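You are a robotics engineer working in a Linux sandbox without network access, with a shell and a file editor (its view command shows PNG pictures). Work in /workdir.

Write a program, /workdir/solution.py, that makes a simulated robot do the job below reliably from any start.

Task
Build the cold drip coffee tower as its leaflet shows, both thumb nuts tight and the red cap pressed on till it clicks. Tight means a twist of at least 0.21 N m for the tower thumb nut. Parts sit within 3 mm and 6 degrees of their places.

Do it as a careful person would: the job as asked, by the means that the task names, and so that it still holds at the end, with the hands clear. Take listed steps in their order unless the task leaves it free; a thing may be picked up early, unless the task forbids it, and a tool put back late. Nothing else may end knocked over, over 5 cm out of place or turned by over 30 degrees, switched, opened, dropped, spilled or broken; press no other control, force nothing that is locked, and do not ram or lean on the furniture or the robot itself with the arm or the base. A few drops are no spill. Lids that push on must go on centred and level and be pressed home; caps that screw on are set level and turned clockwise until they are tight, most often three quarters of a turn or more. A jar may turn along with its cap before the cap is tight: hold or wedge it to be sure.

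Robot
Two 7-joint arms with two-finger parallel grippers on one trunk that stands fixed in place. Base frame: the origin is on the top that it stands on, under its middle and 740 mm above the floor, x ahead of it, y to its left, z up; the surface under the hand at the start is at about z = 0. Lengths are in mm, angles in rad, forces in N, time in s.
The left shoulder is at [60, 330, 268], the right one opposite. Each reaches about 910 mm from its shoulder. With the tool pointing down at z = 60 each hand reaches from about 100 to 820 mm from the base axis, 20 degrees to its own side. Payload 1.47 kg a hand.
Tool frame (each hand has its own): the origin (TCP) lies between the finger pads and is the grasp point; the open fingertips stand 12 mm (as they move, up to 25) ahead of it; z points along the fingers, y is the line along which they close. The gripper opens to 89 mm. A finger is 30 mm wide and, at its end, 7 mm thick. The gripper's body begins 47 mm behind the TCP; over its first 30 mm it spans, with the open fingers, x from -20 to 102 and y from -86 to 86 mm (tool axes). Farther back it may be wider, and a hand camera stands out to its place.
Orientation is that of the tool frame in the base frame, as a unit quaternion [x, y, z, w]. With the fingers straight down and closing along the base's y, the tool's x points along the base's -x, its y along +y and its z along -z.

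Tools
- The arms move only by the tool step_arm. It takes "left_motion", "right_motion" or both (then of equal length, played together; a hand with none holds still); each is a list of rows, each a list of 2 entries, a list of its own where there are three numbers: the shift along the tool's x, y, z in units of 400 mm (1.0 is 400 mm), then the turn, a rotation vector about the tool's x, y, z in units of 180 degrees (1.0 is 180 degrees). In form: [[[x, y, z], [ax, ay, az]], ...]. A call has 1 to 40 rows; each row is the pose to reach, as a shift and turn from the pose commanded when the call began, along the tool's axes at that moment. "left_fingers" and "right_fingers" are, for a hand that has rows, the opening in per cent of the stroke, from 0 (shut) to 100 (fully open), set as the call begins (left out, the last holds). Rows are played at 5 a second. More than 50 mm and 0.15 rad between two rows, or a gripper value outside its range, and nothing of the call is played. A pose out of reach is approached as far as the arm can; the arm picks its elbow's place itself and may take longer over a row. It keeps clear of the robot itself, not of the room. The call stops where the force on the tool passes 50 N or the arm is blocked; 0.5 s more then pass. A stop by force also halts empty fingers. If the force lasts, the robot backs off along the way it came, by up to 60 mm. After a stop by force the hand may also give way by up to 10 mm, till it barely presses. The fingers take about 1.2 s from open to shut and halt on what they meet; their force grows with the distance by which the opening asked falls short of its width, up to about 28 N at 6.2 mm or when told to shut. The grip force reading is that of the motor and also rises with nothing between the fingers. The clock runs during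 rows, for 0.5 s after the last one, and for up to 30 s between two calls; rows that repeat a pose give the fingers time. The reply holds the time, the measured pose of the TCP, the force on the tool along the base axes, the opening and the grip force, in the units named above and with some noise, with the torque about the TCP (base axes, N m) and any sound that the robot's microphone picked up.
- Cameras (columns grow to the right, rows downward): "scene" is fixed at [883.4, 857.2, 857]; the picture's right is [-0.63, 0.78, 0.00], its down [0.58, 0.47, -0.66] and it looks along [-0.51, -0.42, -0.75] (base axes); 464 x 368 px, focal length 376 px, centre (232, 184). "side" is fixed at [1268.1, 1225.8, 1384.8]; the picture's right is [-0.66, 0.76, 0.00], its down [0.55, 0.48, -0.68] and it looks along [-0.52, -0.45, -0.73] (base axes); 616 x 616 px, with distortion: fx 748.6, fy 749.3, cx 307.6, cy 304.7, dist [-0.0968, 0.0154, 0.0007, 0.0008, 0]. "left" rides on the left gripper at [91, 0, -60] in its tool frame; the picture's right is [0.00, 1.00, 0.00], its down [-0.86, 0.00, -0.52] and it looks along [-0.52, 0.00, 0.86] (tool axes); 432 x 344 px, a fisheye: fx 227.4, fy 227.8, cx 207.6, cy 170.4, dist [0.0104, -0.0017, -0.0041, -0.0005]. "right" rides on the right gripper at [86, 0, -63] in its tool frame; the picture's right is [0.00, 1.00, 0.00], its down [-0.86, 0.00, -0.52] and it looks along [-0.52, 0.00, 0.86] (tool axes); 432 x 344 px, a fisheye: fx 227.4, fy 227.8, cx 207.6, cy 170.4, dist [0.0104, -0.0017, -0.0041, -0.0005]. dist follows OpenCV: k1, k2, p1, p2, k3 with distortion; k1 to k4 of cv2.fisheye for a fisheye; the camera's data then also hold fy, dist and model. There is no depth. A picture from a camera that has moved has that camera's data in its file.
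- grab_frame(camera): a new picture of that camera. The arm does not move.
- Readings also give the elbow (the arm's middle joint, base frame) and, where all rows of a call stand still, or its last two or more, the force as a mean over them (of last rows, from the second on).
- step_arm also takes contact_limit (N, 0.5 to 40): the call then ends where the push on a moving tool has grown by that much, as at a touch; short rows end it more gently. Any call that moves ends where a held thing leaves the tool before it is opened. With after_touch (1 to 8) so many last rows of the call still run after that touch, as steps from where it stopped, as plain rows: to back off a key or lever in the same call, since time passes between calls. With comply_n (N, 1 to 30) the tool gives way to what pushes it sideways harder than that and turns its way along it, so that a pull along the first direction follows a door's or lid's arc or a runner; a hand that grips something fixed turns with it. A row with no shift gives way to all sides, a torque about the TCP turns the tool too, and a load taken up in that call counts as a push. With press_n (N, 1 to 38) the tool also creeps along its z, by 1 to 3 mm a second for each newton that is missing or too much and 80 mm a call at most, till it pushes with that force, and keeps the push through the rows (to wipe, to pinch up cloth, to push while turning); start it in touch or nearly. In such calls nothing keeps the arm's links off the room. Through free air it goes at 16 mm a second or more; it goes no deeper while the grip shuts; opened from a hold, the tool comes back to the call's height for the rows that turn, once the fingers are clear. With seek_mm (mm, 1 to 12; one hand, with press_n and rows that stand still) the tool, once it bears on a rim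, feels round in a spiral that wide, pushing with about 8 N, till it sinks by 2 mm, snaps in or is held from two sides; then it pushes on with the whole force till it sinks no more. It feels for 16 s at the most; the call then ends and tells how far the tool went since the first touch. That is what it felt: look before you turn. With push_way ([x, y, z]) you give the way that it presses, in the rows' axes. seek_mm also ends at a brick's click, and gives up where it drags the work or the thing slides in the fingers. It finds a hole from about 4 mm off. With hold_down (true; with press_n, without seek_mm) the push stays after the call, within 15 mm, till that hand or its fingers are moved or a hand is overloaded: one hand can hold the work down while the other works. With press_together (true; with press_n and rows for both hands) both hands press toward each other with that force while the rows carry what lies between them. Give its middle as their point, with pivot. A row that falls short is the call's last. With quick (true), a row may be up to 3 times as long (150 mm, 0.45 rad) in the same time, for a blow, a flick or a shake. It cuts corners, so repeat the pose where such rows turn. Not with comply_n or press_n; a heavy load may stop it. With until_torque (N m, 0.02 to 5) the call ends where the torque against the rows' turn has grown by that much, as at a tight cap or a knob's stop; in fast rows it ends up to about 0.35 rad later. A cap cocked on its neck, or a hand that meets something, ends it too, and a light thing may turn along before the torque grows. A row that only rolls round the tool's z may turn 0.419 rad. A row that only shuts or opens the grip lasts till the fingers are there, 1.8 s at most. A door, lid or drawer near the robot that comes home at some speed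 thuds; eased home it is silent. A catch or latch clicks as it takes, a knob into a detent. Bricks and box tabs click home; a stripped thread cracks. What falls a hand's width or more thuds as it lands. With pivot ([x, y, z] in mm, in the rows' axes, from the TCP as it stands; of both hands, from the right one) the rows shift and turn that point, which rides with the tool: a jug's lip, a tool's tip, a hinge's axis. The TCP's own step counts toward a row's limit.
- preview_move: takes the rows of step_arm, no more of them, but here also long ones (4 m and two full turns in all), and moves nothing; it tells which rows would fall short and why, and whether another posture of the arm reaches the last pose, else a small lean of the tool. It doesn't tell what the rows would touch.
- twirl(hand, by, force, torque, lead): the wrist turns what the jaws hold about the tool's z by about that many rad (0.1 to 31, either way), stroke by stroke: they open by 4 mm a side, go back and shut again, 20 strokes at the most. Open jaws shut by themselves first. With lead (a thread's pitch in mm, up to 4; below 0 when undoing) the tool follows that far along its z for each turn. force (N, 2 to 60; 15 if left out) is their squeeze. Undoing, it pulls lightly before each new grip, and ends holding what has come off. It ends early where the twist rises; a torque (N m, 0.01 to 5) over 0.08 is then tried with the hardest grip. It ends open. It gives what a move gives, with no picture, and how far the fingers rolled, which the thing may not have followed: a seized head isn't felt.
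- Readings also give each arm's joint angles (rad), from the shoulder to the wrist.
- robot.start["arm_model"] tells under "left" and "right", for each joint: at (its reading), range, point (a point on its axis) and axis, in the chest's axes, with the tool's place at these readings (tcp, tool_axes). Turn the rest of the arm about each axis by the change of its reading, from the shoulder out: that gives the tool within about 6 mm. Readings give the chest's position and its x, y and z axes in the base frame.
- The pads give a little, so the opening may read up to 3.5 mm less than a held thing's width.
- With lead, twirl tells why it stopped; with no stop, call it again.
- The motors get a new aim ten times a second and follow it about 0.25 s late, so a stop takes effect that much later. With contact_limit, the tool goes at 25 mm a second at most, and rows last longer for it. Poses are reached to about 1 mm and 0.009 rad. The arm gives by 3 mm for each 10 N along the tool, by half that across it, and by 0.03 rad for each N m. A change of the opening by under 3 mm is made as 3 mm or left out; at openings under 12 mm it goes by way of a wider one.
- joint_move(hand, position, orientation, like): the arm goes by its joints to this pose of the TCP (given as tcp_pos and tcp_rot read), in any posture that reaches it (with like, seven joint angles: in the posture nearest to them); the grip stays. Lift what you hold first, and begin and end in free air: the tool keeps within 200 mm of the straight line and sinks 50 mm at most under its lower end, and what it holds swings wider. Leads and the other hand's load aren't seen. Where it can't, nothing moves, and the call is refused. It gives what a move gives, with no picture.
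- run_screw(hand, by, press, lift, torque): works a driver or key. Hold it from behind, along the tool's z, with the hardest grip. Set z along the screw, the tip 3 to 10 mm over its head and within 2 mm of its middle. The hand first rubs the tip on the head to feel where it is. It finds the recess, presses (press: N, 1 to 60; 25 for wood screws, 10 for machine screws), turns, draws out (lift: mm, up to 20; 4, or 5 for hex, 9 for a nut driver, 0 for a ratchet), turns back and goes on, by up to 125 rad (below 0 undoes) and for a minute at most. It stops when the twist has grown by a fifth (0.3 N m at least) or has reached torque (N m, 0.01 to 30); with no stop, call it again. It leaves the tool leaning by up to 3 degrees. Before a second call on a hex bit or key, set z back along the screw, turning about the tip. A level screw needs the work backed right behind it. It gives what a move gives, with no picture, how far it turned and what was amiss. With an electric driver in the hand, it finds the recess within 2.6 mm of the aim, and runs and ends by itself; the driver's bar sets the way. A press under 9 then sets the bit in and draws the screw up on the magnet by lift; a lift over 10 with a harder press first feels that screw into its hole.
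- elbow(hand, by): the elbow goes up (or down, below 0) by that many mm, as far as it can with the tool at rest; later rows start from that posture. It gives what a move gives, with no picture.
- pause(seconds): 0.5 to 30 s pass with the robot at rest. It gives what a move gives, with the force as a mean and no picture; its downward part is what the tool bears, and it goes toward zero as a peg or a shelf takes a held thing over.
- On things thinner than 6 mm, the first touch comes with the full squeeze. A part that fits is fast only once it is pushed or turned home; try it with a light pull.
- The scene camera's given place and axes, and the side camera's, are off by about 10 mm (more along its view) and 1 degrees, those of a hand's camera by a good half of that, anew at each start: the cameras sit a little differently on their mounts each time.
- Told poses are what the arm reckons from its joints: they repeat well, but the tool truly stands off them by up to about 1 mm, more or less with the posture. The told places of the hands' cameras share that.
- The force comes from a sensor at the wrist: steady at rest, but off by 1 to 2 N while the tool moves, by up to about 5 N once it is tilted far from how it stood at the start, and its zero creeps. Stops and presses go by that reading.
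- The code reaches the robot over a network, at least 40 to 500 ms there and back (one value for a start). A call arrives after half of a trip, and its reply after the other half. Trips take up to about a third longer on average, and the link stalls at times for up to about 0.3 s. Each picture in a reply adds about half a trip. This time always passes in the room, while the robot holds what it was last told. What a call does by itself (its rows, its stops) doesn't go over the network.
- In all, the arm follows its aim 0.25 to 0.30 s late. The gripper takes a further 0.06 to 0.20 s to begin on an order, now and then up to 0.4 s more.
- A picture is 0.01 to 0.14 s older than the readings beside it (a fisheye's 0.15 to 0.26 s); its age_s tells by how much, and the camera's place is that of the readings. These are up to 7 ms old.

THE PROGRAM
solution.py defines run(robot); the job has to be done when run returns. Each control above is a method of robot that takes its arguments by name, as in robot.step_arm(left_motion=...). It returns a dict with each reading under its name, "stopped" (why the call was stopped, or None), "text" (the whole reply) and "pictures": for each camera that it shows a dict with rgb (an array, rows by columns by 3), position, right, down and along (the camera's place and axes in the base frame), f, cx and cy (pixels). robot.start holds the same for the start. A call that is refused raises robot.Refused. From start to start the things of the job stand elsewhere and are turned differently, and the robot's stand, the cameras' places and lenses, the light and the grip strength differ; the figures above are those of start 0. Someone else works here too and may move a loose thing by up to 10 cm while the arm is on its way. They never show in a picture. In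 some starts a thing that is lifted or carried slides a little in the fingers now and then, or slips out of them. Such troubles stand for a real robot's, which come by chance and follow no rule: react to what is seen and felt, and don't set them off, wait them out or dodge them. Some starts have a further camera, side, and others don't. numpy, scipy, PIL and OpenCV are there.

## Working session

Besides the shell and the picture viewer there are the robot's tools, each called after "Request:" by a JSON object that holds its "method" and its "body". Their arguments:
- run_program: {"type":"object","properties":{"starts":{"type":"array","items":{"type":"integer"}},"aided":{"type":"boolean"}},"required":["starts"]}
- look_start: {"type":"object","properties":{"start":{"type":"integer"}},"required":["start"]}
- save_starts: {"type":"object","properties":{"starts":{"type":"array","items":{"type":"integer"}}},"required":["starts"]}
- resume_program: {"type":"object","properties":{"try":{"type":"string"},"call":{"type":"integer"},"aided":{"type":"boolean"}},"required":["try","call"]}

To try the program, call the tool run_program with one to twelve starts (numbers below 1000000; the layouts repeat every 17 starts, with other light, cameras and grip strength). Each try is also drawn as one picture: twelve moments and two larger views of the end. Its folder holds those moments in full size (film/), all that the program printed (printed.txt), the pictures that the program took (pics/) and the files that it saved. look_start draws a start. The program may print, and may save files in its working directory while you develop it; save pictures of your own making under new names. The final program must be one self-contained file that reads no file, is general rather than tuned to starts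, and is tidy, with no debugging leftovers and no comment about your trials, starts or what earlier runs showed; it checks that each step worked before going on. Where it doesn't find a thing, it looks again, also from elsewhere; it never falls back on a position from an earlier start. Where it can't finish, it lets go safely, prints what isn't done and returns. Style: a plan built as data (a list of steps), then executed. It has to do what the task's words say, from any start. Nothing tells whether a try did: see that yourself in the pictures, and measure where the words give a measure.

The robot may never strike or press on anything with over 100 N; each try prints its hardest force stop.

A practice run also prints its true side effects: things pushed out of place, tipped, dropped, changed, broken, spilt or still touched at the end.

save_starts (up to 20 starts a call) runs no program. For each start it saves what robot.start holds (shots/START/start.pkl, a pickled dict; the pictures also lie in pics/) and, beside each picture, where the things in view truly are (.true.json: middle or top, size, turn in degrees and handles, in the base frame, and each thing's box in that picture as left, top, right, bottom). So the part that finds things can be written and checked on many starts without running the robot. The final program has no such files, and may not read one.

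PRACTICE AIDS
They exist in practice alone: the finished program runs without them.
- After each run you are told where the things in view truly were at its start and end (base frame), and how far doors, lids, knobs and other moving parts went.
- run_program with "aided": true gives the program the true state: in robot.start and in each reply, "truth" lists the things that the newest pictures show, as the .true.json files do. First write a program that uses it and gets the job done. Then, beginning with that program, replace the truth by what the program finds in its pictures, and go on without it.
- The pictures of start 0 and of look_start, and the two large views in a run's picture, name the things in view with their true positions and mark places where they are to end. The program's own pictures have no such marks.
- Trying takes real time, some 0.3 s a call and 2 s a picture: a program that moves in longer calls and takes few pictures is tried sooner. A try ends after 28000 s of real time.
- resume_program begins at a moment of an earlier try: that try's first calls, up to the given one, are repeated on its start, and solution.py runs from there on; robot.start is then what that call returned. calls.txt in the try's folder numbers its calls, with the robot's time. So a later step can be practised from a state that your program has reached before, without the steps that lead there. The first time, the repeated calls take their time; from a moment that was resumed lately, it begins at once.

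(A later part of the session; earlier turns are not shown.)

```bash
cd /workdir && cat dev/src/00_head.py dev/src/10_kin.py dev/src/20_shapes.py
```

```text
"""Builds the cold drip coffee tower of the leaflet with a two-armed robot.

Lengths are in mm, angles in rad, forces in N; places are in the base frame unless said otherwise.
"""
import copy
import functools
import itertools
from dataclasses import dataclass, field, replace

import cv2
import numpy as np
from scipy.spatial.transform import Rotation

HANDS = ("left", "right")
UP = np.array([0.0, 0.0, 1.0])
FLAT = np.array([1.0, 1.0, 0.0])


class Trouble(Exception):
    """A step did not go as planned."""


class Refusal(Trouble):
    """The robot does not carry out a call."""


class Cramped(Trouble):
    """No way has been found that leaves the usual room."""


class Slip(Trouble):
    """The held part has left the fingers."""


class Lost(Trouble):
    """A part is nowhere on the table."""


# ---------------------------------------------------------------- geometry

def unit(v):
    return v / np.maximum(np.linalg.norm(v, axis=-1, keepdims=True), 1e-12)


def wrap(angle, period=2 * np.pi):
    return (angle + period / 2) % period - period / 2


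def heading(angle):
    return np.array([np.cos(angle), np.sin(angle), 0.0])


def turn(vector):
    return Rotation.from_rotvec(vector).as_matrix()


def turn_of(matrix):
    return Rotation.from_matrix(matrix).as_rotvec()


def spin(axis, angles):
    """Rotation matrices about one axis for an array of angles."""
    k = np.cross(np.eye(3), axis)
    angles = np.asarray(angles, float)[..., None, None]
    return np.eye(3) + np.sin(angles) * k + (1 - np.cos(angles)) * (k @ k)


def angle_about(axis, a, b):
    """The angle that turns a into b about axis."""
    along = (a * axis).sum(-1) * (b * axis).sum(-1)
    return np.arctan2((np.cross(a, b) * axis).sum(-1), (a * b).sum(-1) - along)


@dataclass(frozen=True)
class Pose:
    p: np.ndarray
    R: np.ndarray = field(default_factory=lambda: np.eye(3))

    def __matmul__(self, other):
        return Pose(self.p + self.R @ other.p, self.R @ other.R)

    def __call__(self, points):
        return np.asarray(points) @ self.R.T + self.p

    def inv(self):
        return Pose(-self.R.T @ self.p, self.R.T)

    def shifted(self, by):
        return Pose(self.p + by, self.R)

    def raised(self, dz):
        return self.shifted(dz * UP)

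    def toward(self, other, share):
        return Pose(self.p + share * (other.p - self.p), self.R @ turn(share * turn_of(self.R.T @ other.R)))

    @property
    def yaw(self):
        return np.arctan2(self.R[1, 0], self.R[0, 0])

    @property
    def tilt(self):
        return np.arccos(np.clip(self.R[2, 2], -1, 1))


ORIGIN = Pose(np.zeros(3))


def stepped(poses, step):
    """Poses that follow the first one along straight lines through the others, no more than a step apart."""
    lengths = [max(np.linalg.norm(b.p - a.p) / step, np.linalg.norm(turn_of(a.R.T @ b.R)) / 0.13) + 1e-6
               for a, b in zip(poses, poses[1:])]
    marks = np.r_[0, np.cumsum(lengths)]
    places = np.interp(np.linspace(0, marks[-1], int(marks[-1]) + 2)[1:], marks, np.arange(len(poses)))
    legs = np.minimum(places.astype(int), len(poses) - 2)
    return [poses[k].toward(poses[k + 1], place - k) for k, place in zip(legs, places)]


def upright(x, y, z=0.0, yaw=0.0):
    return Pose(np.array([x, y, z], float), spin(UP, yaw))


def fingers_down(yaw, pitch=0.0):
    """Tool axes with the camera's side toward yaw, pitched about the closing line."""
    return spin(UP, yaw) @ np.diag([1.0, -1.0, -1.0]) @ spin(heading(np.pi / 2), pitch)


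# ---------------------------------------------------------------- the robot's shape

WIDEST = 88.8
SWIVELS = np.array([0] + [side * size for size in (.15, .35, .6, .9, 1.2, 1.6, 2, 2.3, 2.55, 2.75) for side in (1, -1)])
SHY = np.array([0.08, 0.08, 0.08, 0.1, 0.08, 0.08, 0.4])    # how far the joints stay from the ends of their ranges
PLUMB = 0.09    # with the second joint nearer to zero than this, the first and the third cannot be steered apart

# Balls (x, y, z, radius) that cover the left arm's links, from the shoulder, with all joints at zero.
LINK_BALLS = {
    0: [(0, 0, -55, 50), (0, 8, 0, 54)],
    1: [(0, -72, 0, 54), (0, -82, 55, 48), (0, -72, 112, 52), (0, -12, 125, 56), (0, 0, 190, 48)],
    2: [(8, -5, 235, 50), (30, -15, 270, 52), (52, -22, 293, 52)],
    3: [(52, 55, 293, 50), (17, 60, 330, 48), (-15, 45, 375, 50), (-25, 5, 411, 48), (-25, 0, 456, 42)],
    4: [(-25, 5, 501, 44), (-25, 38, 541, 44), (-25, 60, 586, 38), (-25, 55, 635, 42)],
    5: [(-25, -5, 635, 46), (-62, 0, 640, 46), (-101, 0, 650, 48), (-101, 0, 701, 42)],
}


def fingertip(opening):
    """How far the fingertips stand ahead of the TCP at this opening."""
    return np.sqrt(55.0 ** 2 - (opening / 2 - 8.94) ** 2) - 30.04


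def finger_balls(opening):
    tip, half = fingertip(opening), opening / 2
    knuckle = np.array([np.interp(opening, [0, 25, 62, 89], v) for v in ([47, 59, 74, 83], [-42, -45, -56, -68])])
    root = np.array([half + 13, tip - 45])
    balls = [(x, half + 3.5, tip - dz, 3.5) for x in (-12.5, -4, 4, 12.5) for dz in (3.5, 9)]
    balls += [(x, half + 6.5, tip - dz, 6.5) for x in (-9.5, 0, 9.5) for dz in (17, 28, 39)]
    balls += [(0, *(root + share * (knuckle - root)), 10) for share in (0.2, 0.6, 1)]
    return np.array([(x, side * y, z, r) for x, y, z, r in balls for side in (-1, 1)])


PALM_BALLS = np.array(
    [(x, side * y, z, r) for side in (-1, 1) for x, y, z, r in
     [(-13, 44, -55, 8), (21, 44, -55, 8), (4, 28, -71, 25), (2, 22, -100, 32), (0, 12, -130, 39), (0, 12, -160, 40)]]
    + [(4, 0, -71, 25), (-45, 0, -92, 22), (-45, 0, -111, 22),
       (45, 0, -118, 9), (58, 0, -110, 9), (71, 0, -101, 9), (92, 0, -80, 27)], float)


def hand_balls(opening):
    return np.vstack([finger_balls(opening), PALM_BALLS])


class Chain:
    """Kinematics of one arm, with the three shoulder axes meeting in a point."""

    def __init__(self, model, chest):
        points, axes = np.array(model["point"]), unit(np.array(model["axis"]))
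        tool = Pose(np.array(model["tcp"]), Rotation.from_matrix(np.array(model["tool_axes"]).T).as_matrix())
        for j in range(6, -1, -1):
            back = spin(axes[j], -model["at"][j])
            undo = Pose(points[j] - back @ points[j], back)
            points[j + 1:], axes[j + 1:], tool = undo(points[j + 1:]), axes[j + 1:] @ back.T, undo @ tool
        self.points, self.axes, self.tool = chest(points), axes @ chest.R.T, chest @ tool
        self.low, self.high = np.array(model["range"]).T + [SHY, -SHY]
        self.shoulder, self.elbow, self.wrist = self.points[[1, 3, 5]]
        mirror = [1, np.sign(self.shoulder[1]), 1, 1]
        self.links = {j: np.array(b) * mirror + [*self.shoulder, 0] for j, b in LINK_BALLS.items()}

    def frames(self, q):
        """Rotation and shift of every link and of the tool, for rows of joint angles."""
        R, t, out = np.eye(3)[None], np.zeros((1, 3)), []
        for j in range(7):
            step = spin(self.axes[j], q[:, j])
            t = t + (R @ (self.points[j] - step @ self.points[j])[..., None])[..., 0]
            R = R @ step
            out.append((R, t))
        return out + [(R @ self.tool.R, t + R @ self.tool.p)]

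    def pose(self, q):
        R, t = self.frames(np.asarray(q, float)[None])[-1]
        return Pose(t[0], R[0])

    def balls(self, q, hand):
        """Balls of the links and balls of the hand (given in tool axes), for rows of joint angles."""
        frames = self.frames(q)

        def carried(balls, R, t):
            centres = balls[:, :3] @ R.transpose(0, 2, 1) + t[:, None]
            return np.concatenate([centres, np.broadcast_to(balls[:, 3:], (*centres.shape[:2], 1))], 2)

        return np.concatenate([carried(b, *frames[j]) for j, b in self.links.items()], 1), carried(hand, *frames[-1])

    def apart(self, a, b):
        """How far the elbow, the forearm and the hand stand from each other at most, in two postures or rows of them."""
        a, b = (np.concatenate(self.balls(np.atleast_2d(q), PALM_BALLS[-1:]), 1)[:, 6:] for q in (a, b))
        return np.linalg.norm(a - b, axis=2).max(1)

    def solve(self, pose, swivels=SWIVELS):
        """Elbow-up postures for a tool pose and, for each, how far its wrist is swung out of the arm's plane."""
        a, rest = self.axes, self.tool.inv()
        whole = pose @ rest
        roll = whole.R @ a[6]
        inward = (self.shoulder - pose.p) * FLAT
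        inward -= UP * (inward @ roll) / roll[2] if abs(roll[2]) > 0.2 else 0
        q7 = wrap(angle_about(roll, inward, whole.R @ (self.wrist - self.points[6])) + swivels)
        undo = spin(a[6], -q7)
        R6 = whole.R @ undo
        reach = whole(self.points[6] + undo @ (self.wrist - self.points[6])) - self.shoulder
        span = np.linalg.norm(reach, axis=1)

        upper, fore = self.shoulder - self.elbow, self.wrist - self.elbow
        lu, lf = np.linalg.norm(upper), np.linalg.norm(fore)
        cosine = (lu ** 2 + lf ** 2 - span ** 2) / (2 * lu * lf)
        q4 = (angle_about(a[3], fore, upper) - np.arccos(np.clip(cosine, -1, 1))) % (2 * np.pi)
        R4 = spin(a[3], q4)
        reach0, axis0 = unit(R4 @ fore - upper), R4 @ a[4]

        e1, hinge = unit(reach), R6 @ a[5]
        along, lean = (reach0 * axis0).sum(1), (hinge * e1).sum(1)
        e2 = unit(hinge - lean[:, None] * e1)
        across = -along * lean / np.sqrt(np.maximum(1 - lean ** 2, 1e-9))
        left_over = 1 - along ** 2 - across ** 2
        e3 = np.cross(e1, e2)
        e3 *= -np.sign(along * e3[:, 2])[:, None]
        axis = along[:, None] * e1 + across[:, None] * e2 + np.sqrt(np.maximum(left_over, 0))[:, None] * e3

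        def triad(u, v):
            n = unit(np.cross(u, v))
            return np.stack([u, n, np.cross(u, n)], 2)

        R3 = triad(e1, axis) @ triad(reach0, axis0).transpose(0, 2, 1)
        R56 = (R3 @ R4).transpose(0, 2, 1) @ R6
        q5 = angle_about(a[4], a[5], R56 @ a[5])
        q6 = angle_about(a[5], a[6], (spin(a[4], -q5) @ R56) @ a[6])
        q6 = wrap(q6 - (self.low[5] + self.high[5]) / 2) + (self.low[5] + self.high[5]) / 2
        postures, limb = [], R3 @ a[2]
        for side in (1, -1):
            q2 = side * np.arccos(np.clip(limb @ a[2], -1, 1))
            R2 = spin(a[1], q2)
            q1 = angle_about(a[0], R2 @ a[2], limb)
            q3 = angle_about(a[2], a[1], (spin(a[0], q1) @ R2).transpose(0, 2, 1) @ R3 @ a[1])
            postures.append(np.stack([q1, q2, q3, q4, q5, q6, q7], 1))
        q = np.vstack(postures)
        fine = np.tile((np.abs(cosine) < 1) & (left_over > 0), 2) & (self.slack(q) > 0) & (np.abs(q[:, 1]) > PLUMB)
        return q[fine], np.tile(swivels, 2)[fine]

    def slack(self, q):
        """The least distance of a joint from the ends of its range."""
        return np.minimum(q - self.low, self.high - q).min(-1)

    def pursue(self, q, p, R):
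        """Takes rows of joint angles to tool poses nearby with the least motion; also tells which get there."""
        for _ in range(3):
            *links, (tool_R, tool_p) = self.frames(q)
            axes = np.stack([link_R @ axis for (link_R, _), axis in zip(links, self.axes)], 1)
            points = np.stack([link_R @ point + t for (link_R, t), point in zip(links, self.points)], 1)
            rates = np.concatenate([np.cross(axes, tool_p[:, None] - points) / 300, axes], 2)
            miss = np.hstack([(p - tool_p) / 300, turn_of(R @ tool_R.transpose(0, 2, 1))])
            q = q + (rates @ np.linalg.solve(rates.transpose(0, 2, 1) @ rates + 1e-4 * np.eye(6), miss[..., None]))[..., 0]
        return q, np.linalg.norm(miss, axis=1) < 0.003

    def follow(self, q, poses):
        """The postures along a run of tool poses, as far as these are in reach."""
        q, out = np.array([q], float), []
        for pose in poses:
            q, there = self.pursue(q, pose.p, pose.R)
            if not there[0]:
                break
            out.append(q)
        return np.reshape(out, (-1, 7))


# ---------------------------------------------------------------- the parts' shapes

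POST = 70.0
CREASE, OUTLINE, BAND = 0, 1, 2


@dataclass
class Shape:
    """Solids that hide things and the edges that show in a picture, in a part's own axes."""
    tubes: list = field(default_factory=list)     # x, bottom, top, bore radius, outer radius
    boxes: list = field(default_factory=list)     # low corner, high corner
    rims: list = field(default_factory=list)      # x, height, radius, +1 outer or -1 inner, +1 top or -1 bottom
    flanks: list = field(default_factory=list)    # x, bottom, top, bottom radius, top radius
    lines: list = field(default_factory=list)     # from, to, outward normal, +1 top or -1 bottom
    bands: list = field(default_factory=list)     # height, radius of a thin white ring

    def __add__(self, other):
        return Shape(*(a + b for a, b in zip(vars(self).values(), vars(other).values())))

    def moved(self, dx, dz=0.0):
        """The shape at another place along x and z, without its bands."""
        by = np.array([dx, 0, dz])
        return Shape([(x + dx, z0 + dz, z1 + dz, *rest) for x, z0, z1, *rest in self.tubes],
                     [(low + by, high + by) for low, high in self.boxes],
                     [(x + dx, z + dz, *rest) for x, z, *rest in self.rims],
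                     [(x + dx, z0 + dz, z1 + dz, *rest) for x, z0, z1, *rest in self.flanks],
                     [(a + by, b + by, *rest) for a, b, *rest in self.lines])


def lathe(*steps):
    """A turned part from its steps, lowest first: bottom, top, bottom radius, top radius, bore radius."""
    shape = Shape()
    for k, (z0, z1, r0, r1, bore) in enumerate(steps):
        below, above = steps[k - 1] if k else None, steps[k + 1] if k + 1 < len(steps) else None
        cuts = np.linspace(0, 1, 2 if r0 == r1 else 5)
        for a, b in zip(cuts, cuts[1:]):
            shape.tubes.append((0, z0 + a * (z1 - z0), z0 + b * (z1 - z0), bore, min(r0 + s * (r1 - r0) for s in (a, b))))
        shape.flanks.append((0, z0, z1, r0, r1))
        if below is None or below[3] < r0:
            shape.rims.append((0, z0, r0, 1, -1))
        if above is None or above[2] < r1 or (r0 == r1 and above[3] < r1):
            shape.rims.append((0, z1, r1, 1, 1))
        if bore and (above is None or above[4] > bore):
            shape.rims.append((0, z1, bore, -1, 1))
        if bore and below is None:
            shape.rims.append((0, z0, bore, -1, -1))
    return shape


def slab(x0, x1, half, z0, z1, ends=True):
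    shape = Shape(boxes=[((x0, -half, z0), (x1, half, z1))])
    for z, face in ((z0, -1), (z1, 1)):
        shape.lines += [((x0, s * half, z), (x1, s * half, z), (0, s, 0), face) for s in (-1, 1)]
        if ends:
            shape.lines += [((x, -half, z), (x, half, z), (s, 0, 0), face) for x, s in ((x0, -1), (x1, 1))]
    return shape


def post(x):
    return lathe((18.2, 106.7, 7.7, 7.7, 0), (106.7, 212, 3.87, 3.87, 0)).moved(x)


def shelf_arm(side):
    x0, x1 = sorted((side * 34, side * 60))
    return lathe((0.6, 11.5, 13.9, 13.9, 4.8)).moved(side * POST) + slab(x0, x1, 10.8, 0.6, 11.5, ends=False)


def banded(radius, *heights):
    return Shape(bands=[(z, radius) for z in heights])


TIP = lathe((160, 212, 3.87, 3.87, 0))
SHAPES = {
    "base": slab(-100, 100, 55.1, 0.3, 17.8) + lathe((18.2, 24.2, 34, 34, 30.3)) + post(-POST) + post(POST),
    "posts": TIP.moved(-POST) + TIP.moved(POST),
    "shelf": lathe((0.6, 11.5, 36.9, 36.9, 25.4)) + shelf_arm(-1) + shelf_arm(1),
    "carafe": lathe((0.4, 44.1, 28.9, 28.9, 0), (44.1, 57.1, 28.9, 23.2, 0), (57.1, 63.2, 23.2, 23.2, 0),
                    (63.2, 65.9, 25, 25, 22.1)) + banded(29, 13.2, 25.4, 37.6),
    "cup": lathe((0.5, 6, 24.2, 24.2, 0), (6, 26.4, 24.2, 24.2, 20.9), (26.4, 29.5, 29.3, 29.3, 20.9),
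                 (29.5, 53.9, 24.2, 24.2, 20.9)),
    "sieve": lathe((0, 4.2, 19.6, 19.6, 0), (4.2, 50, 4, 4, 0), (50, 63.6, 5.7, 5.7, 0)),
    "spreader": lathe((0, 5.7, 19, 19, 8.4), (5.7, 8.8, 25.9, 25.9, 8.4), (8.8, 15, 25.9, 25.9, 25.7)),
    "sleeve": lathe((0.6, 2.5, 10.9, 10.9, 4.7), (2.5, 63.3, 7.8, 7.8, 4.7), (63.3, 65.9, 10.9, 10.9, 4.7)),
    "nut": lathe((0, 5.8, 8, 8, 4.2), (5.8, 14.9, 15, 15, 4.2)),
    "jar": lathe((0.2, 3, 23.9, 23.9, 0), (3, 7, 23.9, 23.9, 14.9), (7, 18, 23.9, 23.9, 20), (18, 68, 29.3, 29.3, 26.2))
    + banded(29.4, 32.4, 44.4, 56.4),
    "valve": lathe((0.4, 6.2, 13.9, 13.9, 0), (6.2, 18, 13.9, 3.8, 0), (18, 80, 3.8, 3.8, 0), (80, 87.8, 2.1, 2.1, 0)),
    "lid": lathe((0, 6.6, 24.5, 24.5, 5), (6.6, 15.6, 28.9, 28.9, 5)),
    "cap": lathe((0.2, 14.9, 10.55, 10.55, 0)),
    "leaflet": Shape(boxes=[((-210, 0.48 * z - 96, z), (210, 96 - 0.2 * z, z + 26.5)) for z in np.arange(10) * 26.5]),
}

BOLD_PARTS = ["base", "shelf", "shelf", "carafe", "cup", "spreader", "lid"]
FINE_PARTS = ["jar", "sieve", "sleeve", "sleeve", "valve", "nut", "nut", "cap"]

# Edges of the wide-open fingers that stand out against the table in their own camera's picture.
FINGER_EDGES = Shape(lines=[
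    (np.multiply(a, [1, side, 1]), np.multiply(b, [1, side, 1]), np.zeros(3), -1) for side in (-1, 1) for a, b in
    [((15, 46.6, 10.6), (15, 49.6, 10.6)), ((-11, 44.95, 10.6), (11, 44.95, 10.6)),
     ((-14.55, 44.9, 7), (-14.55, 44.9, -22)), ((8.4, 58.5, -3), (8.4, 58.5, -18))]])


def hand_shape(opening):
    """What of the hand stands in its camera's way, a little enlarged."""
    tip, half = fingertip(opening), opening / 2
    boxes = [((-40, -60, -120), (33, 60, -45))]
    for side in (-1, 1):
        for inner, outer, z0, z1, x in ((-0.5, 9, tip - 12, tip + 1.5, 17), (-0.5, 15, tip - 42, tip - 10, 17.5),
                                        (1, 30, tip - 60, tip - 34, 17), (10, 56, -75, tip - 44, 12)):
            y0, y1 = sorted((side * (half + inner), side * (half + outer)))
            boxes.append(((-x, y0, z0), (x, y1, z1)))
    return Shape(boxes=boxes)


def blocked(shape, points, eye):
    """Which of the points (in the shape's axes) the shape hides from the eye."""
    ray = unit(eye - points)
    ray = np.where(np.abs(ray) < 1e-6, 1e-6, ray)
    reach = np.linalg.norm(eye - points, axis=1)[:, None]
    hidden = np.zeros(len(points), bool)
    if shape.tubes:
        x, z0, z1, bore, outer = np.array(shape.tubes).T
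        ends = [(z - points[:, 2:]) / ray[:, 2:] for z in (z0 + 0.15, z1 - 0.15)]
        t0, t1 = np.maximum(np.minimum(*ends), 0), np.minimum(np.maximum(*ends), reach)
        px, py, dx, dy = points[:, :1] - x, points[:, 1:2], ray[:, :1], ray[:, 1:2]
        nearest = np.clip(-(px * dx + py * dy) / (dx ** 2 + dy ** 2), t0, t1)
        near, a, b = (np.hypot(px + t * dx, py + t * dy) for t in (nearest, t0, t1))
        hidden |= ((t0 < t1) & (near < outer - 0.15) & (np.maximum(a, b) > bore + 0.15 * (bore > 0))).any(1)
    for low, high in shape.boxes:
        ends = [(corner - points) / ray for corner in (np.add(low, 0.15), np.subtract(high, 0.15))]
        hidden |= np.maximum(np.minimum(*ends).max(1), 0) < np.minimum(np.maximum(*ends).min(1), reach[:, 0])
    return hidden


def edge_points(shape, eye, spacing):
    """Points on a shape's edges: place, direction, edge number and sort (CREASE, OUTLINE or BAND)."""
    found = []

    def add(points, along, sort):
        found.append((points, np.broadcast_to(along, points.shape), np.full(len(points), len(found)),
                      np.broadcast_to(sort, len(points)).astype(int)))

    def circle(radius):
        angles = np.linspace(0, 2 * np.pi, max(12, int(2 * np.pi * radius / spacing)), endpoint=False)
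        return np.stack([np.cos(angles), np.sin(angles), 0 * angles], 1)

    def stretch(a, b):
        count = max(1, int(np.linalg.norm(b - a) / spacing))
        return a + (np.arange(count)[:, None] + 0.5) / count * (b - a), unit(b - a)

    for x, z, radius, outer, face in shape.rims:
        radial = circle(radius)
        points = [x, 0, z] + radius * radial
        add(points, np.cross(UP, radial), (outer * (radial * (eye - points)).sum(1) > 0) != (face * (eye[2] - z) > 0))
    for z, radius in shape.bands:
        radial = circle(radius)
        radial = radial[(unit(eye - z * UP - radius * radial) * radial).sum(1) > 0.25]
        add(z * UP + radius * radial, np.cross(UP, radial), BAND)
    for x, z0, z1, r0, r1 in shape.flanks:
        off = eye - [x, 0, z0]
        cosine = (r0 + (r1 - r0) / (z1 - z0) * off[2]) / max(np.hypot(*off[:2]), 1e-6)
        for side in (-1, 1):
            radial = heading(np.arctan2(off[1], off[0]) + side * np.arccos(np.clip(cosine, -1, 1)))
            points, along = stretch([x, 0, z0] + r0 * radial, [x, 0, z1] + r1 * radial)
            add(points if abs(cosine) < 0.95 else points[:0], along, OUTLINE)
    for a, b, normal, face in shape.lines:
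        points, along = stretch(np.array(a, float), np.array(b, float))
        add(points, along, (np.dot(normal, eye - a) > 0) != (face * (eye[2] - a[2]) > 0))
    points, along, number, sort = (np.concatenate(column) for column in zip(*found))
    keep = np.ones(len(points), bool)
    for low, high in shape.boxes:
        keep &= ~((points > np.add(low, [0.3, 0.3, -0.1])) & (points < np.subtract(high, [0.3, 0.3, -0.1]))).all(1) \
            | (points[:, 2] > high[2] + 0.1)
    return points[keep], along[keep], number[keep], sort[keep]
```

```bash
cd /workdir && cat dev/src/30_see.py dev/src/35_find.py
```

```text
# ---------------------------------------------------------------- pictures and edge fitting

@dataclass(eq=False)
class Thing:
    kind: str
    pose: Pose
    shape: Shape = None

    def __post_init__(self):
        self.shape = self.shape or SHAPES[self.kind]


@dataclass(eq=False)
class Mount:
    """How a camera sits on its hand, as told and as found, and the colour that it gives the table top."""
    told: Pose
    pose: Pose
    paint: np.ndarray = None


def told_pose(picture):
    axes = np.stack([picture[key] for key in ("right", "down", "along")], 1)
    return Pose(np.array(picture["position"], float), Rotation.from_matrix(axes).as_matrix())


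class View:
    """A picture; pose is that of the hand that carries the camera, and opening that of its fingers."""

    def __init__(self, picture, mount, pose=ORIGIN, opening=None):
        self.mount, self.pose, self.opening = mount, pose, opening
        self.lens = {key: value for key, value in picture.items() if key != "rgb"}
        self.rgb = np.asarray(picture["rgb"], np.float32)
        self.size = np.array(self.rgb.shape[1::-1])
        mix = np.array([[0.33, 1.1, 0.7], [0.45, -1.1, 0.7], [0.22, 0.0, -1.4]], np.float32)
        self.tones = cv2.GaussianBlur(self.rgb @ mix / np.percentile(self.rgb, 70), (0, 0), 0.6)

    @property
    def camera(self):
        return self.pose @ self.mount.pose

    def project(self, points):
        x, y, z = np.moveaxis(self.camera.inv()(points), -1, 0)
        lens, k = self.lens, self.lens.get("dist", np.zeros(5))
        if lens.get("model") == "fisheye":
            r = np.hypot(x, y) + 1e-9
            theta = np.arctan2(r, z)
            scale = theta * np.polyval([*k[3::-1], 1], theta ** 2) / r
            u, v = x * scale, y * scale
            wild = theta > 1.06
        else:
            x, y = x / np.maximum(z, 1), y / np.maximum(z, 1)
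            r2 = x ** 2 + y ** 2
            scale = np.polyval([k[4], k[1], k[0], 1], r2)
            u = x * scale + 2 * k[2] * x * y + k[3] * (r2 + 2 * x ** 2)
            v = y * scale + 2 * k[3] * x * y + k[2] * (r2 + 2 * y ** 2)
            wild = r2 > 2.5
        return np.stack([lens["f"] * u + lens["cx"] + 1e4 * wild, lens.get("fy", lens["f"]) * v + lens["cy"]], -1)

    def inside(self, pixels, border=2):
        return ((pixels >= border) & (pixels <= self.size - 1 - border)).all(-1)

    def hidden(self, points, things):
        eye = self.camera.p
        solids = [(thing.shape, thing.pose) for thing in things]
        if self.opening is not None:
            solids.append((hand_shape(self.opening), self.pose))
        hidden = np.zeros(len(points), bool)
        for shape, pose in solids:
            back = pose.inv()
            hidden |= blocked(shape, back(points), back(eye))
        return hidden


def sample(image, pixels, smooth=cv2.INTER_LINEAR):
    flat = pixels.reshape(-1, 2).astype(np.float32)
    padded = np.resize(flat, (len(flat) // 1024 + 1, 1024, 2))
    values = cv2.remap(image, padded, None, smooth, borderMode=cv2.BORDER_REPLICATE)
    return values.reshape(-1, *image.shape[2:])[:len(flat)].reshape(*pixels.shape[:-1], *image.shape[2:])


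@dataclass
class Edges:
    """The visible edge points of one thing in one view, and where the picture shows them."""
    view: View
    thing: Thing
    points: np.ndarray
    normals: np.ndarray
    numbers: np.ndarray
    sorts: np.ndarray
    found: np.ndarray = None
    weights: np.ndarray = None

    def pixels(self, shift=0.0):
        return self.view.project(self.thing.pose(self.points) + shift)

    def contrast(self, pixels):
        def tones(across):
            return sample(self.view.tones, pixels + across * self.normals)

        step = np.linalg.norm(tones(0.7) - tones(-0.7), axis=-1)
        if not (self.sorts == BAND).any():
            return step
        ridge = 2 * tones(0)[..., 0] - tones(1.5)[..., 0] - tones(-1.5)[..., 0]
        return np.where(self.sorts == BAND, np.maximum(ridge, 0), step)

    def search(self, span):
        """Finds, across each edge point, the nearest clear step in the picture."""
        pixels, offsets = self.pixels(), np.arange(-span - 0.5, span + 0.6, 0.5)
        steps = self.contrast(pixels + offsets[:, None, None] * self.normals)
        before, middle, after = steps[:-2], steps[1:-1], steps[2:]
        merit = middle * ((middle > before) & (middle >= after)) / (1 + (offsets[1:-1, None] / (0.6 * span)) ** 2)
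        best, each = merit.argmax(0), np.arange(len(pixels))
        before, middle, after = before[best, each], middle[best, each], after[best, each]
        offset = offsets[1:-1][best] + 0.25 * (after - before) / np.maximum(2 * middle - before - after, 1e-6)
        self.found = pixels + np.clip(offset, -span, span)[:, None] * self.normals
        self.weights = (merit[best, each] > 0) * middle ** 2 / (middle ** 2 + 0.08 ** 2) * np.where(self.sorts, 1, 0.5)
        return self

    def misses(self, shift=0.0):
        return ((self.pixels(shift) - self.found) * self.normals).sum(-1)


def edges_of(view, thing, others=(), every=2.0):
    eye = thing.pose.inv()(view.camera.p)
    points, along, numbers, sorts = edge_points(thing.shape, eye, every * np.linalg.norm(eye) / view.lens["f"])
    placed = thing.pose(points)
    pixels = view.project(placed)
    run = view.project(thing.pose(points + 0.5 * along)) - pixels
    keep = view.inside(pixels, 4)
    keep[keep] = ~view.hidden(placed[keep], [thing, *(other for other in others if other is not thing)])
    return Edges(view, thing, points[keep], unit(run[keep, ::-1] * [1, -1]), numbers[keep], sorts[keep])


def nudged(pose, step):
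    """A pose shifted along, and turned about, its own axes."""
    return pose @ Pose(np.asarray(step[:3], float), turn(step[3:]))


def adjust(edges, spreads, homes, cut):
    """One robust least-squares step. spreads: how far the pose of each thing, mount or view may stray from home."""
    slots = {key: np.arange(6 * k, 6 * k + 6) for k, key in enumerate(spreads)}
    prior = 1 / np.maximum(np.concatenate(list(spreads.values())), 1e-6) ** 2
    strays = [homes[key].inv() @ key.pose for key in spreads]
    normal, pull = np.diag(prior), prior * np.concatenate([np.r_[s.p, turn_of(s.R)] for s in strays])
    for e in edges:
        miss, placed = e.misses(), e.thing.pose(e.points)
        slope = (e.misses(0.05 * np.eye(3)[:, None]) - miss).T / 0.05
        movers = [(key, frame, sign) for key, frame, sign in
                  ((e.thing, e.thing.pose, 1), (e.view.mount, e.view.camera, -1), (e.view, e.view.pose, -1)) if key in slots]
        jacobian = np.hstack([sign * np.hstack([slope @ frame.R, np.cross(placed - frame.p, slope) @ frame.R])
                              for _, frame, sign in movers])
        slot = np.concatenate([slots[key] for key, _, _ in movers])
        weight = e.weights * np.maximum(1 - (miss / cut) ** 2, 0) ** 2 / 1.5 ** 2
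        normal[np.ix_(slot, slot)] += jacobian.T @ (weight[:, None] * jacobian)
        pull[slot] += jacobian.T @ (weight * miss)
    step = -np.linalg.solve(normal, pull)
    for key, slot in slots.items():
        key.pose = nudged(key.pose, step[slot])
    return normal


def fit(pairs, spreads, others=(), spans=(4, 2.5, 1.5, 1.5), homes=None):
    """Moves things (and camera mounts) until their edges lie on those of the pictures; pairs are (view, thing)."""
    homes = {key: key.pose for key in spreads} | (homes or {})
    for span in spans:
        edges = [e.search(span) for e in (edges_of(view, thing, others) for view, thing in pairs) if len(e.points) > 5]
        for cut in (1.5 * span, span, 0.8 * span):
            adjust(edges, spreads, homes, cut)
    return edges


def agreement(edges):
    """The share of a fitted thing's edges that the pictures bear out."""
    borne = [e.weights * np.exp(-(e.misses() / 0.8) ** 2) for e in edges]
    return sum(b.sum() for b in borne) / (sum(np.where(e.sorts, 1, 0.5).sum() for e in edges) + 5)


def best_fit(views, kind, poses, spread, others, spans=(4, 2.5, 1.5, 1.5)):
    """Fits a part from each of several poses; gives the best agreement and the pose that has it."""
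    trials = [Thing(kind, pose) for pose in poses]
    scores = [agreement(fit([(view, trial) for view in views], {trial: spread}, others, spans)) for trial in trials]
    return max(scores), trials[np.argmax(scores)].pose


def finger_edges(views, blur=0.01):
    """The edges of the open fingers, on a picture made of the lightest background that the views have."""
    rgb = cv2.GaussianBlur(np.max([view.rgb for view in views if view.opening > WIDEST - 1], 0), (0, 0), blur)
    view = View(views[0].lens | {"rgb": rgb}, views[0].mount)
    points, along, numbers, _ = edge_points(FINGER_EDGES, view.camera.p, 0.5)
    run = view.project(points + 0.5 * along) - view.project(points)
    fingers = Thing("fingers", ORIGIN, FINGER_EDGES)
    return Edges(view, fingers, points, unit(run[:, ::-1] * [1, -1]), numbers, np.full(len(points), OUTLINE))


def standing(thing, stray):
    """How far a thing that rests on the table may stray from its pose in a fit."""
    vertical = np.abs(thing.pose.R[2]) > 0.7
    turns = thing.kind in ("base", "shelf") or not vertical[2]
    return np.r_[np.where(vertical, 0.3, stray), vertical * turns * stray / 100]


MOUNT_SPREAD = np.array([6, 6, 12, 0.012, 0.012, 0.012])


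def place_camera(views):
    """Finds roughly how a camera sits on its hand, from where it shows the open fingers."""
    mount = views[0].mount
    edges = finger_edges(views, 2.5)
    across, along = np.arange(-16.0, 17, 2), np.arange(-36.0, 37, 2)
    shifts = np.array(list(itertools.product(across, across, along))) @ mount.pose.R.T
    merit = [edges.contrast(edges.pixels(-some[:, None])).sum(1) for some in np.array_split(shifts, 12)]
    mount.pose = mount.pose.shifted(shifts[np.concatenate(merit).argmax()])
    for span in (5, 3):
        edges = [finger_edges(views).search(span)]
        for cut in (1.5 * span, span, 0.8 * span):
            adjust(edges, {mount: MOUNT_SPREAD * [1, 1, 1, 0.2, 0.2, 0.2]}, {mount: mount.told}, cut)


def calibrate(views, things, spans=(4, 2.5, 1.5, 1.5)):
    """Refines a camera's mount and the things' places together, from the open fingers and from several sides."""
    mount = views[0].mount
    spreads = {thing: standing(thing, 30) for thing in things} | {view: np.repeat([0.4, 0.0012], 3) for view in views}
    homes = {key: key.pose for key in spreads} | {mount: mount.told}
    for span in spans:
        edges = [edges_of(view, thing, things) for view in views for thing in things
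                 if np.linalg.norm(thing.pose.p - view.camera.p) < 750]
        edges = [e.search(span) for e in edges + [finger_edges(views)] if len(e.points) > 10]
        for cut in (1.5 * span, span, 0.8 * span):
            adjust(edges, spreads | {mount: MOUNT_SPREAD}, homes, cut)


# ---------------------------------------------------------------- finding things on the table

# Lightness, warmth and greenness (logarithms, against the table top nearby): their means and their spreads.
WOOD = [((-0.75, 0.72, -0.065), (0.17, 0.14, 0.03))]
BRASS = [((-0.35, 0.72, 0.13), (0.22, 0.1, 0.025))]
COLOURS = {
    "table": [((-0.02, 0, 0), (0.09, 0.022, 0.01))],
    "leaflet": [((0.1, 0.33, 0), (0.2, 0.06, 0.02))],
    "base": WOOD,
    "shelf": WOOD,
    "carafe": [((-0.7, 0.85, -0.06), (0.15, 0.3, 0.05)), ((-0.77, 1.22, 0.16), (0.1, 0.12, 0.05))],
    "cup": [((-0.05, 0.23, -0.01), (0.33, 0.04, 0.012))],
    "sieve": [((-0.05, 0.17, -0.02), (0.12, 0.03, 0.01))],
    "spreader": [((-1.0, 0.16, -0.02), (0.15, 0.09, 0.015))],
    "sleeve": BRASS,
    "nut": BRASS,
    "jar": [((-0.23, 0.03, 0.05), (0.16, 0.06, 0.015))],
    "valve": BRASS,
    "lid": [((-0.15, 0.82, 0.06), (0.08, 0.06, 0.02))],
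    "cap": [((-0.58, 0.96, -0.38), (0.18, 0.2, 0.06))],
}
ANY_COLOUR = 0.25


def log_colours(rgb):
    r, g, b = np.moveaxis(np.log(cv2.GaussianBlur(rgb, (0, 0), 0.7) + 12), 2, 0)
    return np.stack([(r + g + b) / 3, r - b, g - (r + b) / 2], 2)


def off_hue(colours, paint):
    return np.hypot(colours[..., 1] - paint[1], 2 * (colours[..., 2] - paint[2]))


def table_paint(views):
    """The table top's colour in one camera's pictures: that of the bluest large and light patch."""
    colours = np.vstack([log_colours(view.rgb)[::3, ::3].reshape(-1, 3) for view in views])
    colours = colours[colours[:, 0] > np.percentile(colours[:, 0], 90) - 0.6]
    paint = np.median(colours[colours[:, 1] < np.percentile(colours[:, 1], 6)], 0)
    for _ in range(6):
        paint = colours[off_hue(colours, paint) < 0.05].mean(0)
    return paint


def against_table(view):
    """A picture's colours less that of the table top nearby, which takes out light, shade and colour cast."""
    colours, paint = log_colours(view.rgb), view.mount.paint
    alike = (off_hue(colours, paint) < 0.07) & (colours[..., 0] > paint[0] - 0.8)
    alike = cv2.erode(alike.astype(np.float32), np.ones((3, 3)))[..., None]
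    sums = cv2.GaussianBlur(np.dstack([colours * alike, alike]), (0, 0), 20)
    return (colours - (sums[..., :3] + 0.01 * paint) / (sums[..., 3:] + 0.01)).astype(np.float32)


def likelihood(colours, kind):
    total = 0
    for mean, spread in COLOURS[kind]:
        covariance = np.diag(np.square(spread)) + 0.28 ** 2 * np.outer(mean, mean)
        whiten = np.linalg.cholesky(np.linalg.inv(2 * covariance)).T
        off = cv2.transform(colours, np.column_stack([whiten, -whiten @ mean]))
        total += np.exp(-cv2.transform(off ** 2, np.ones((1, 3)))) / np.float32(np.linalg.det(2 * np.pi * covariance) ** 0.5)
    return total


@functools.cache
def pieces(kind):
    """Sets of points whose convex hulls make up a shape."""
    ring = np.array([heading(a) for a in np.arange(13) * np.pi / 6])
    found = [np.array(list(itertools.product(*zip(*box)))) for box in SHAPES[kind].boxes]
    for x, z0, z1, bore, radius in SHAPES[kind].tubes:
        rings = np.array([[x, 0, z] + r * ring for z in (z0, z1) for r in (bore, radius)])
        found += [rings[:, k:k + 2].reshape(-1, 3) for k in range(12)] if kind == "shelf" and not x else [np.vstack(rings[1::2])]
    return found


class Chart:
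    """Pictures laid onto a square of the table's plane, and what they tell of the things there."""

    def __init__(self, views, centre, reach, cell):
        steps = np.arange(-reach, reach, cell)
        self.views, self.cell = views, cell
        self.ground = np.stack([*np.meshgrid(centre[0] + steps, centre[1] + steps), np.zeros((len(steps),) * 2)], 2)
        self.weights, self.colours = [], []
        for view in views:
            pixels, eye = view.project(self.ground), view.camera.p
            seen = view.inside(pixels)
            seen[seen] = ~view.hidden(self.ground[seen], [])
            self.colours.append(cv2.remap(against_table(view), np.float32(pixels), None, cv2.INTER_LINEAR))
            self.weights.append(np.float32(seen * eye[2] * (cell * view.lens["f"]) ** 2
                                           / np.linalg.norm(self.ground - eye, axis=2) ** 3))
        self.table = [likelihood(colours, "table") for colours in self.colours]
        self.bare = np.any([(weight > 0.003 * cell ** 2) & (table > 4 * ANY_COLOUR)
                            for weight, table in zip(self.weights, self.table)], 0)

    def layers(self, kind):
        """For each picture and cell, in pixels: the evidence for a kind less that for the table, that for it, and all."""
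        owns = [likelihood(colours, kind) for colours in self.colours]
        return [cv2.merge([(own - table) * weight / (own + table + ANY_COLOUR), own * weight / (own + table + ANY_COLOUR), weight])
                for own, table, weight in zip(owns, self.table, self.weights)]

    def index(self, point):
        """Column and row of the cell at a point."""
        return np.round((point[..., :2] - self.ground[0, 0, :2]) / self.cell).astype(int)

    def shadow(self, view, thing, border):
        """The cells that a thing hides in a picture, as a mask, and the mask's first column and row."""
        eye, parts = view.camera.p, pieces(thing.kind)
        corners = thing.pose(np.vstack(parts))
        cast = eye + (corners - eye) * (eye[2] / np.maximum(eye[2] - corners[:, 2:], 0.3 * eye[2]))
        low = self.index(cast.min(0)) - border
        size = self.index(cast.max(0)) + border + 1 - low
        fine = np.zeros(3 * size[::-1], np.uint8)
        cast = np.int32(3 * ((cast[:, :2] - self.ground[0, 0, :2]) / self.cell - low) + 1.5)
        for points in np.split(cast, np.cumsum([len(part) for part in parts])[:-1]):
            cv2.fillConvexPoly(fine, cv2.convexHull(points), 255)
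        return cv2.resize(fine, tuple(size), interpolation=cv2.INTER_AREA) / np.float32(255), low

    def explain(self, thing):
        """Takes what a known thing hides out of further searches."""
        for view, weight in zip(self.views, self.weights):
            mask, low = self.shadow(view, thing, 2)
            weight *= 1 - window(cv2.dilate(mask, np.ones((3, 3))), -low, weight.shape)

    def match(self, thing, layers, span):
        """Slides a thing's outline over the pictures; gives its best score (1 at most) and its pose there."""
        slide, rim = round(span / self.cell), max(3, round(10 / self.cell))
        sums = np.zeros((4, 2 * slide + 1, 2 * slide + 1), np.float32)
        for view, layer in zip(self.views, layers):
            if window(layer, self.index(thing.pose.p) - slide, sums.shape[1:])[..., 2].any():
                mask, low = self.shadow(view, thing, rim + 1)
                ring = cv2.dilate(mask, np.ones((2 * rim + 1,) * 2)) - cv2.dilate(mask, np.ones((3, 3)))
                gain, own, weight = cv2.split(window(layer, low - slide, np.add(mask.shape, 2 * slide)))
                sums += [cv2.matchTemplate(*pair, cv2.TM_CCORR)
                         for pair in ((gain, mask), (weight, mask), (own, ring), (weight, ring))]
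        gain, area, spill, around = sums
        score = gain / np.maximum(area + 15, 0.6 * area.max()) - spill / (around + 1)
        best = np.unravel_index(score.argmax(), score.shape)
        return score[best], thing.pose.shifted(self.cell * np.array([best[1] - slide, best[0] - slide, 0]))

    def search(self, kind, stances, allowed, count):
        """The likeliest places of a kind among the allowed cells: (score, thing). stances: its poses at the origin."""
        layers = self.layers(kind)
        size = np.ptp(stances[0](np.vstack(pieces(kind))), axis=0)[:2].mean()
        _, own, weight = cv2.split(sum(layers))
        own = own / (weight + 0.002 * self.cell ** 2) * allowed * cv2.dilate(np.float32(~self.bare), np.ones((3, 3)))
        near, far = (cv2.GaussianBlur(own, (0, 0), share * size / self.cell) for share in (0.25, 0.7))
        heat, span = near - far, 15 + 0.4 * size
        found = []
        while len(found) < count and heat.max() > 0.02:
            seed = self.ground[np.unravel_index(heat.argmax(), heat.shape)]
            score, pose = max((self.match(Thing(kind, stance.shifted(seed)), layers, span) for stance in stances),
                              key=lambda trial: trial[0])
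            for place in (seed, pose.p):
                heat[np.linalg.norm(self.ground - place, axis=2) < 10 + 0.6 * size] = 0
            found.append((score, Thing(kind, pose)))
        return found


def window(image, low, shape):
    """A part of an image from a column and row on, with zeros where it reaches beyond the image."""
    shift = np.float32([[1, 0, -low[0]], [0, 1, -low[1]]])
    return cv2.warpAffine(image, shift, (int(shape[1]), int(shape[0])), flags=cv2.INTER_NEAREST)


SIDE_TILTS = dict.fromkeys(["carafe", "spreader", "sleeve", "nut", "jar", "lid", "cap"], np.pi / 2) | {
    "cup": 1.38, "sieve": 1.8, "valve": 1.71}
FLAT_PARTS = ("spreader", "nut", "lid", "cap")


def resting(kind, tilt, yaw):
    """The pose of a part that rests on the table at the origin, its axis tilted toward yaw."""
    axes = spin(heading(np.pi / 2), tilt)
    points = np.vstack(pieces(kind)) @ axes.T
    middle = (points.min(0) + points.max(0)) / 2
    return upright(0, 0, 0, yaw) @ Pose(-middle * FLAT - min(points[:, 2].min(), 0) * UP, axes)


def stances(kind, fallen=False):
    """Sets of poses at the origin in which a thing may be found: upright and, after a fall, on its side or head."""
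    if kind not in SIDE_TILTS:
        return [[upright(0, 0, 0, yaw) for yaw in np.arange(15) * np.pi / 15]]
    if not fallen:
        return [[ORIGIN]]
    sideways = [resting(kind, SIDE_TILTS[kind], yaw) for yaw in np.arange(36) * np.pi / 18]
    return [[ORIGIN], sideways] + [[resting(kind, np.pi, 0)]] * (kind in FLAT_PARTS)
```

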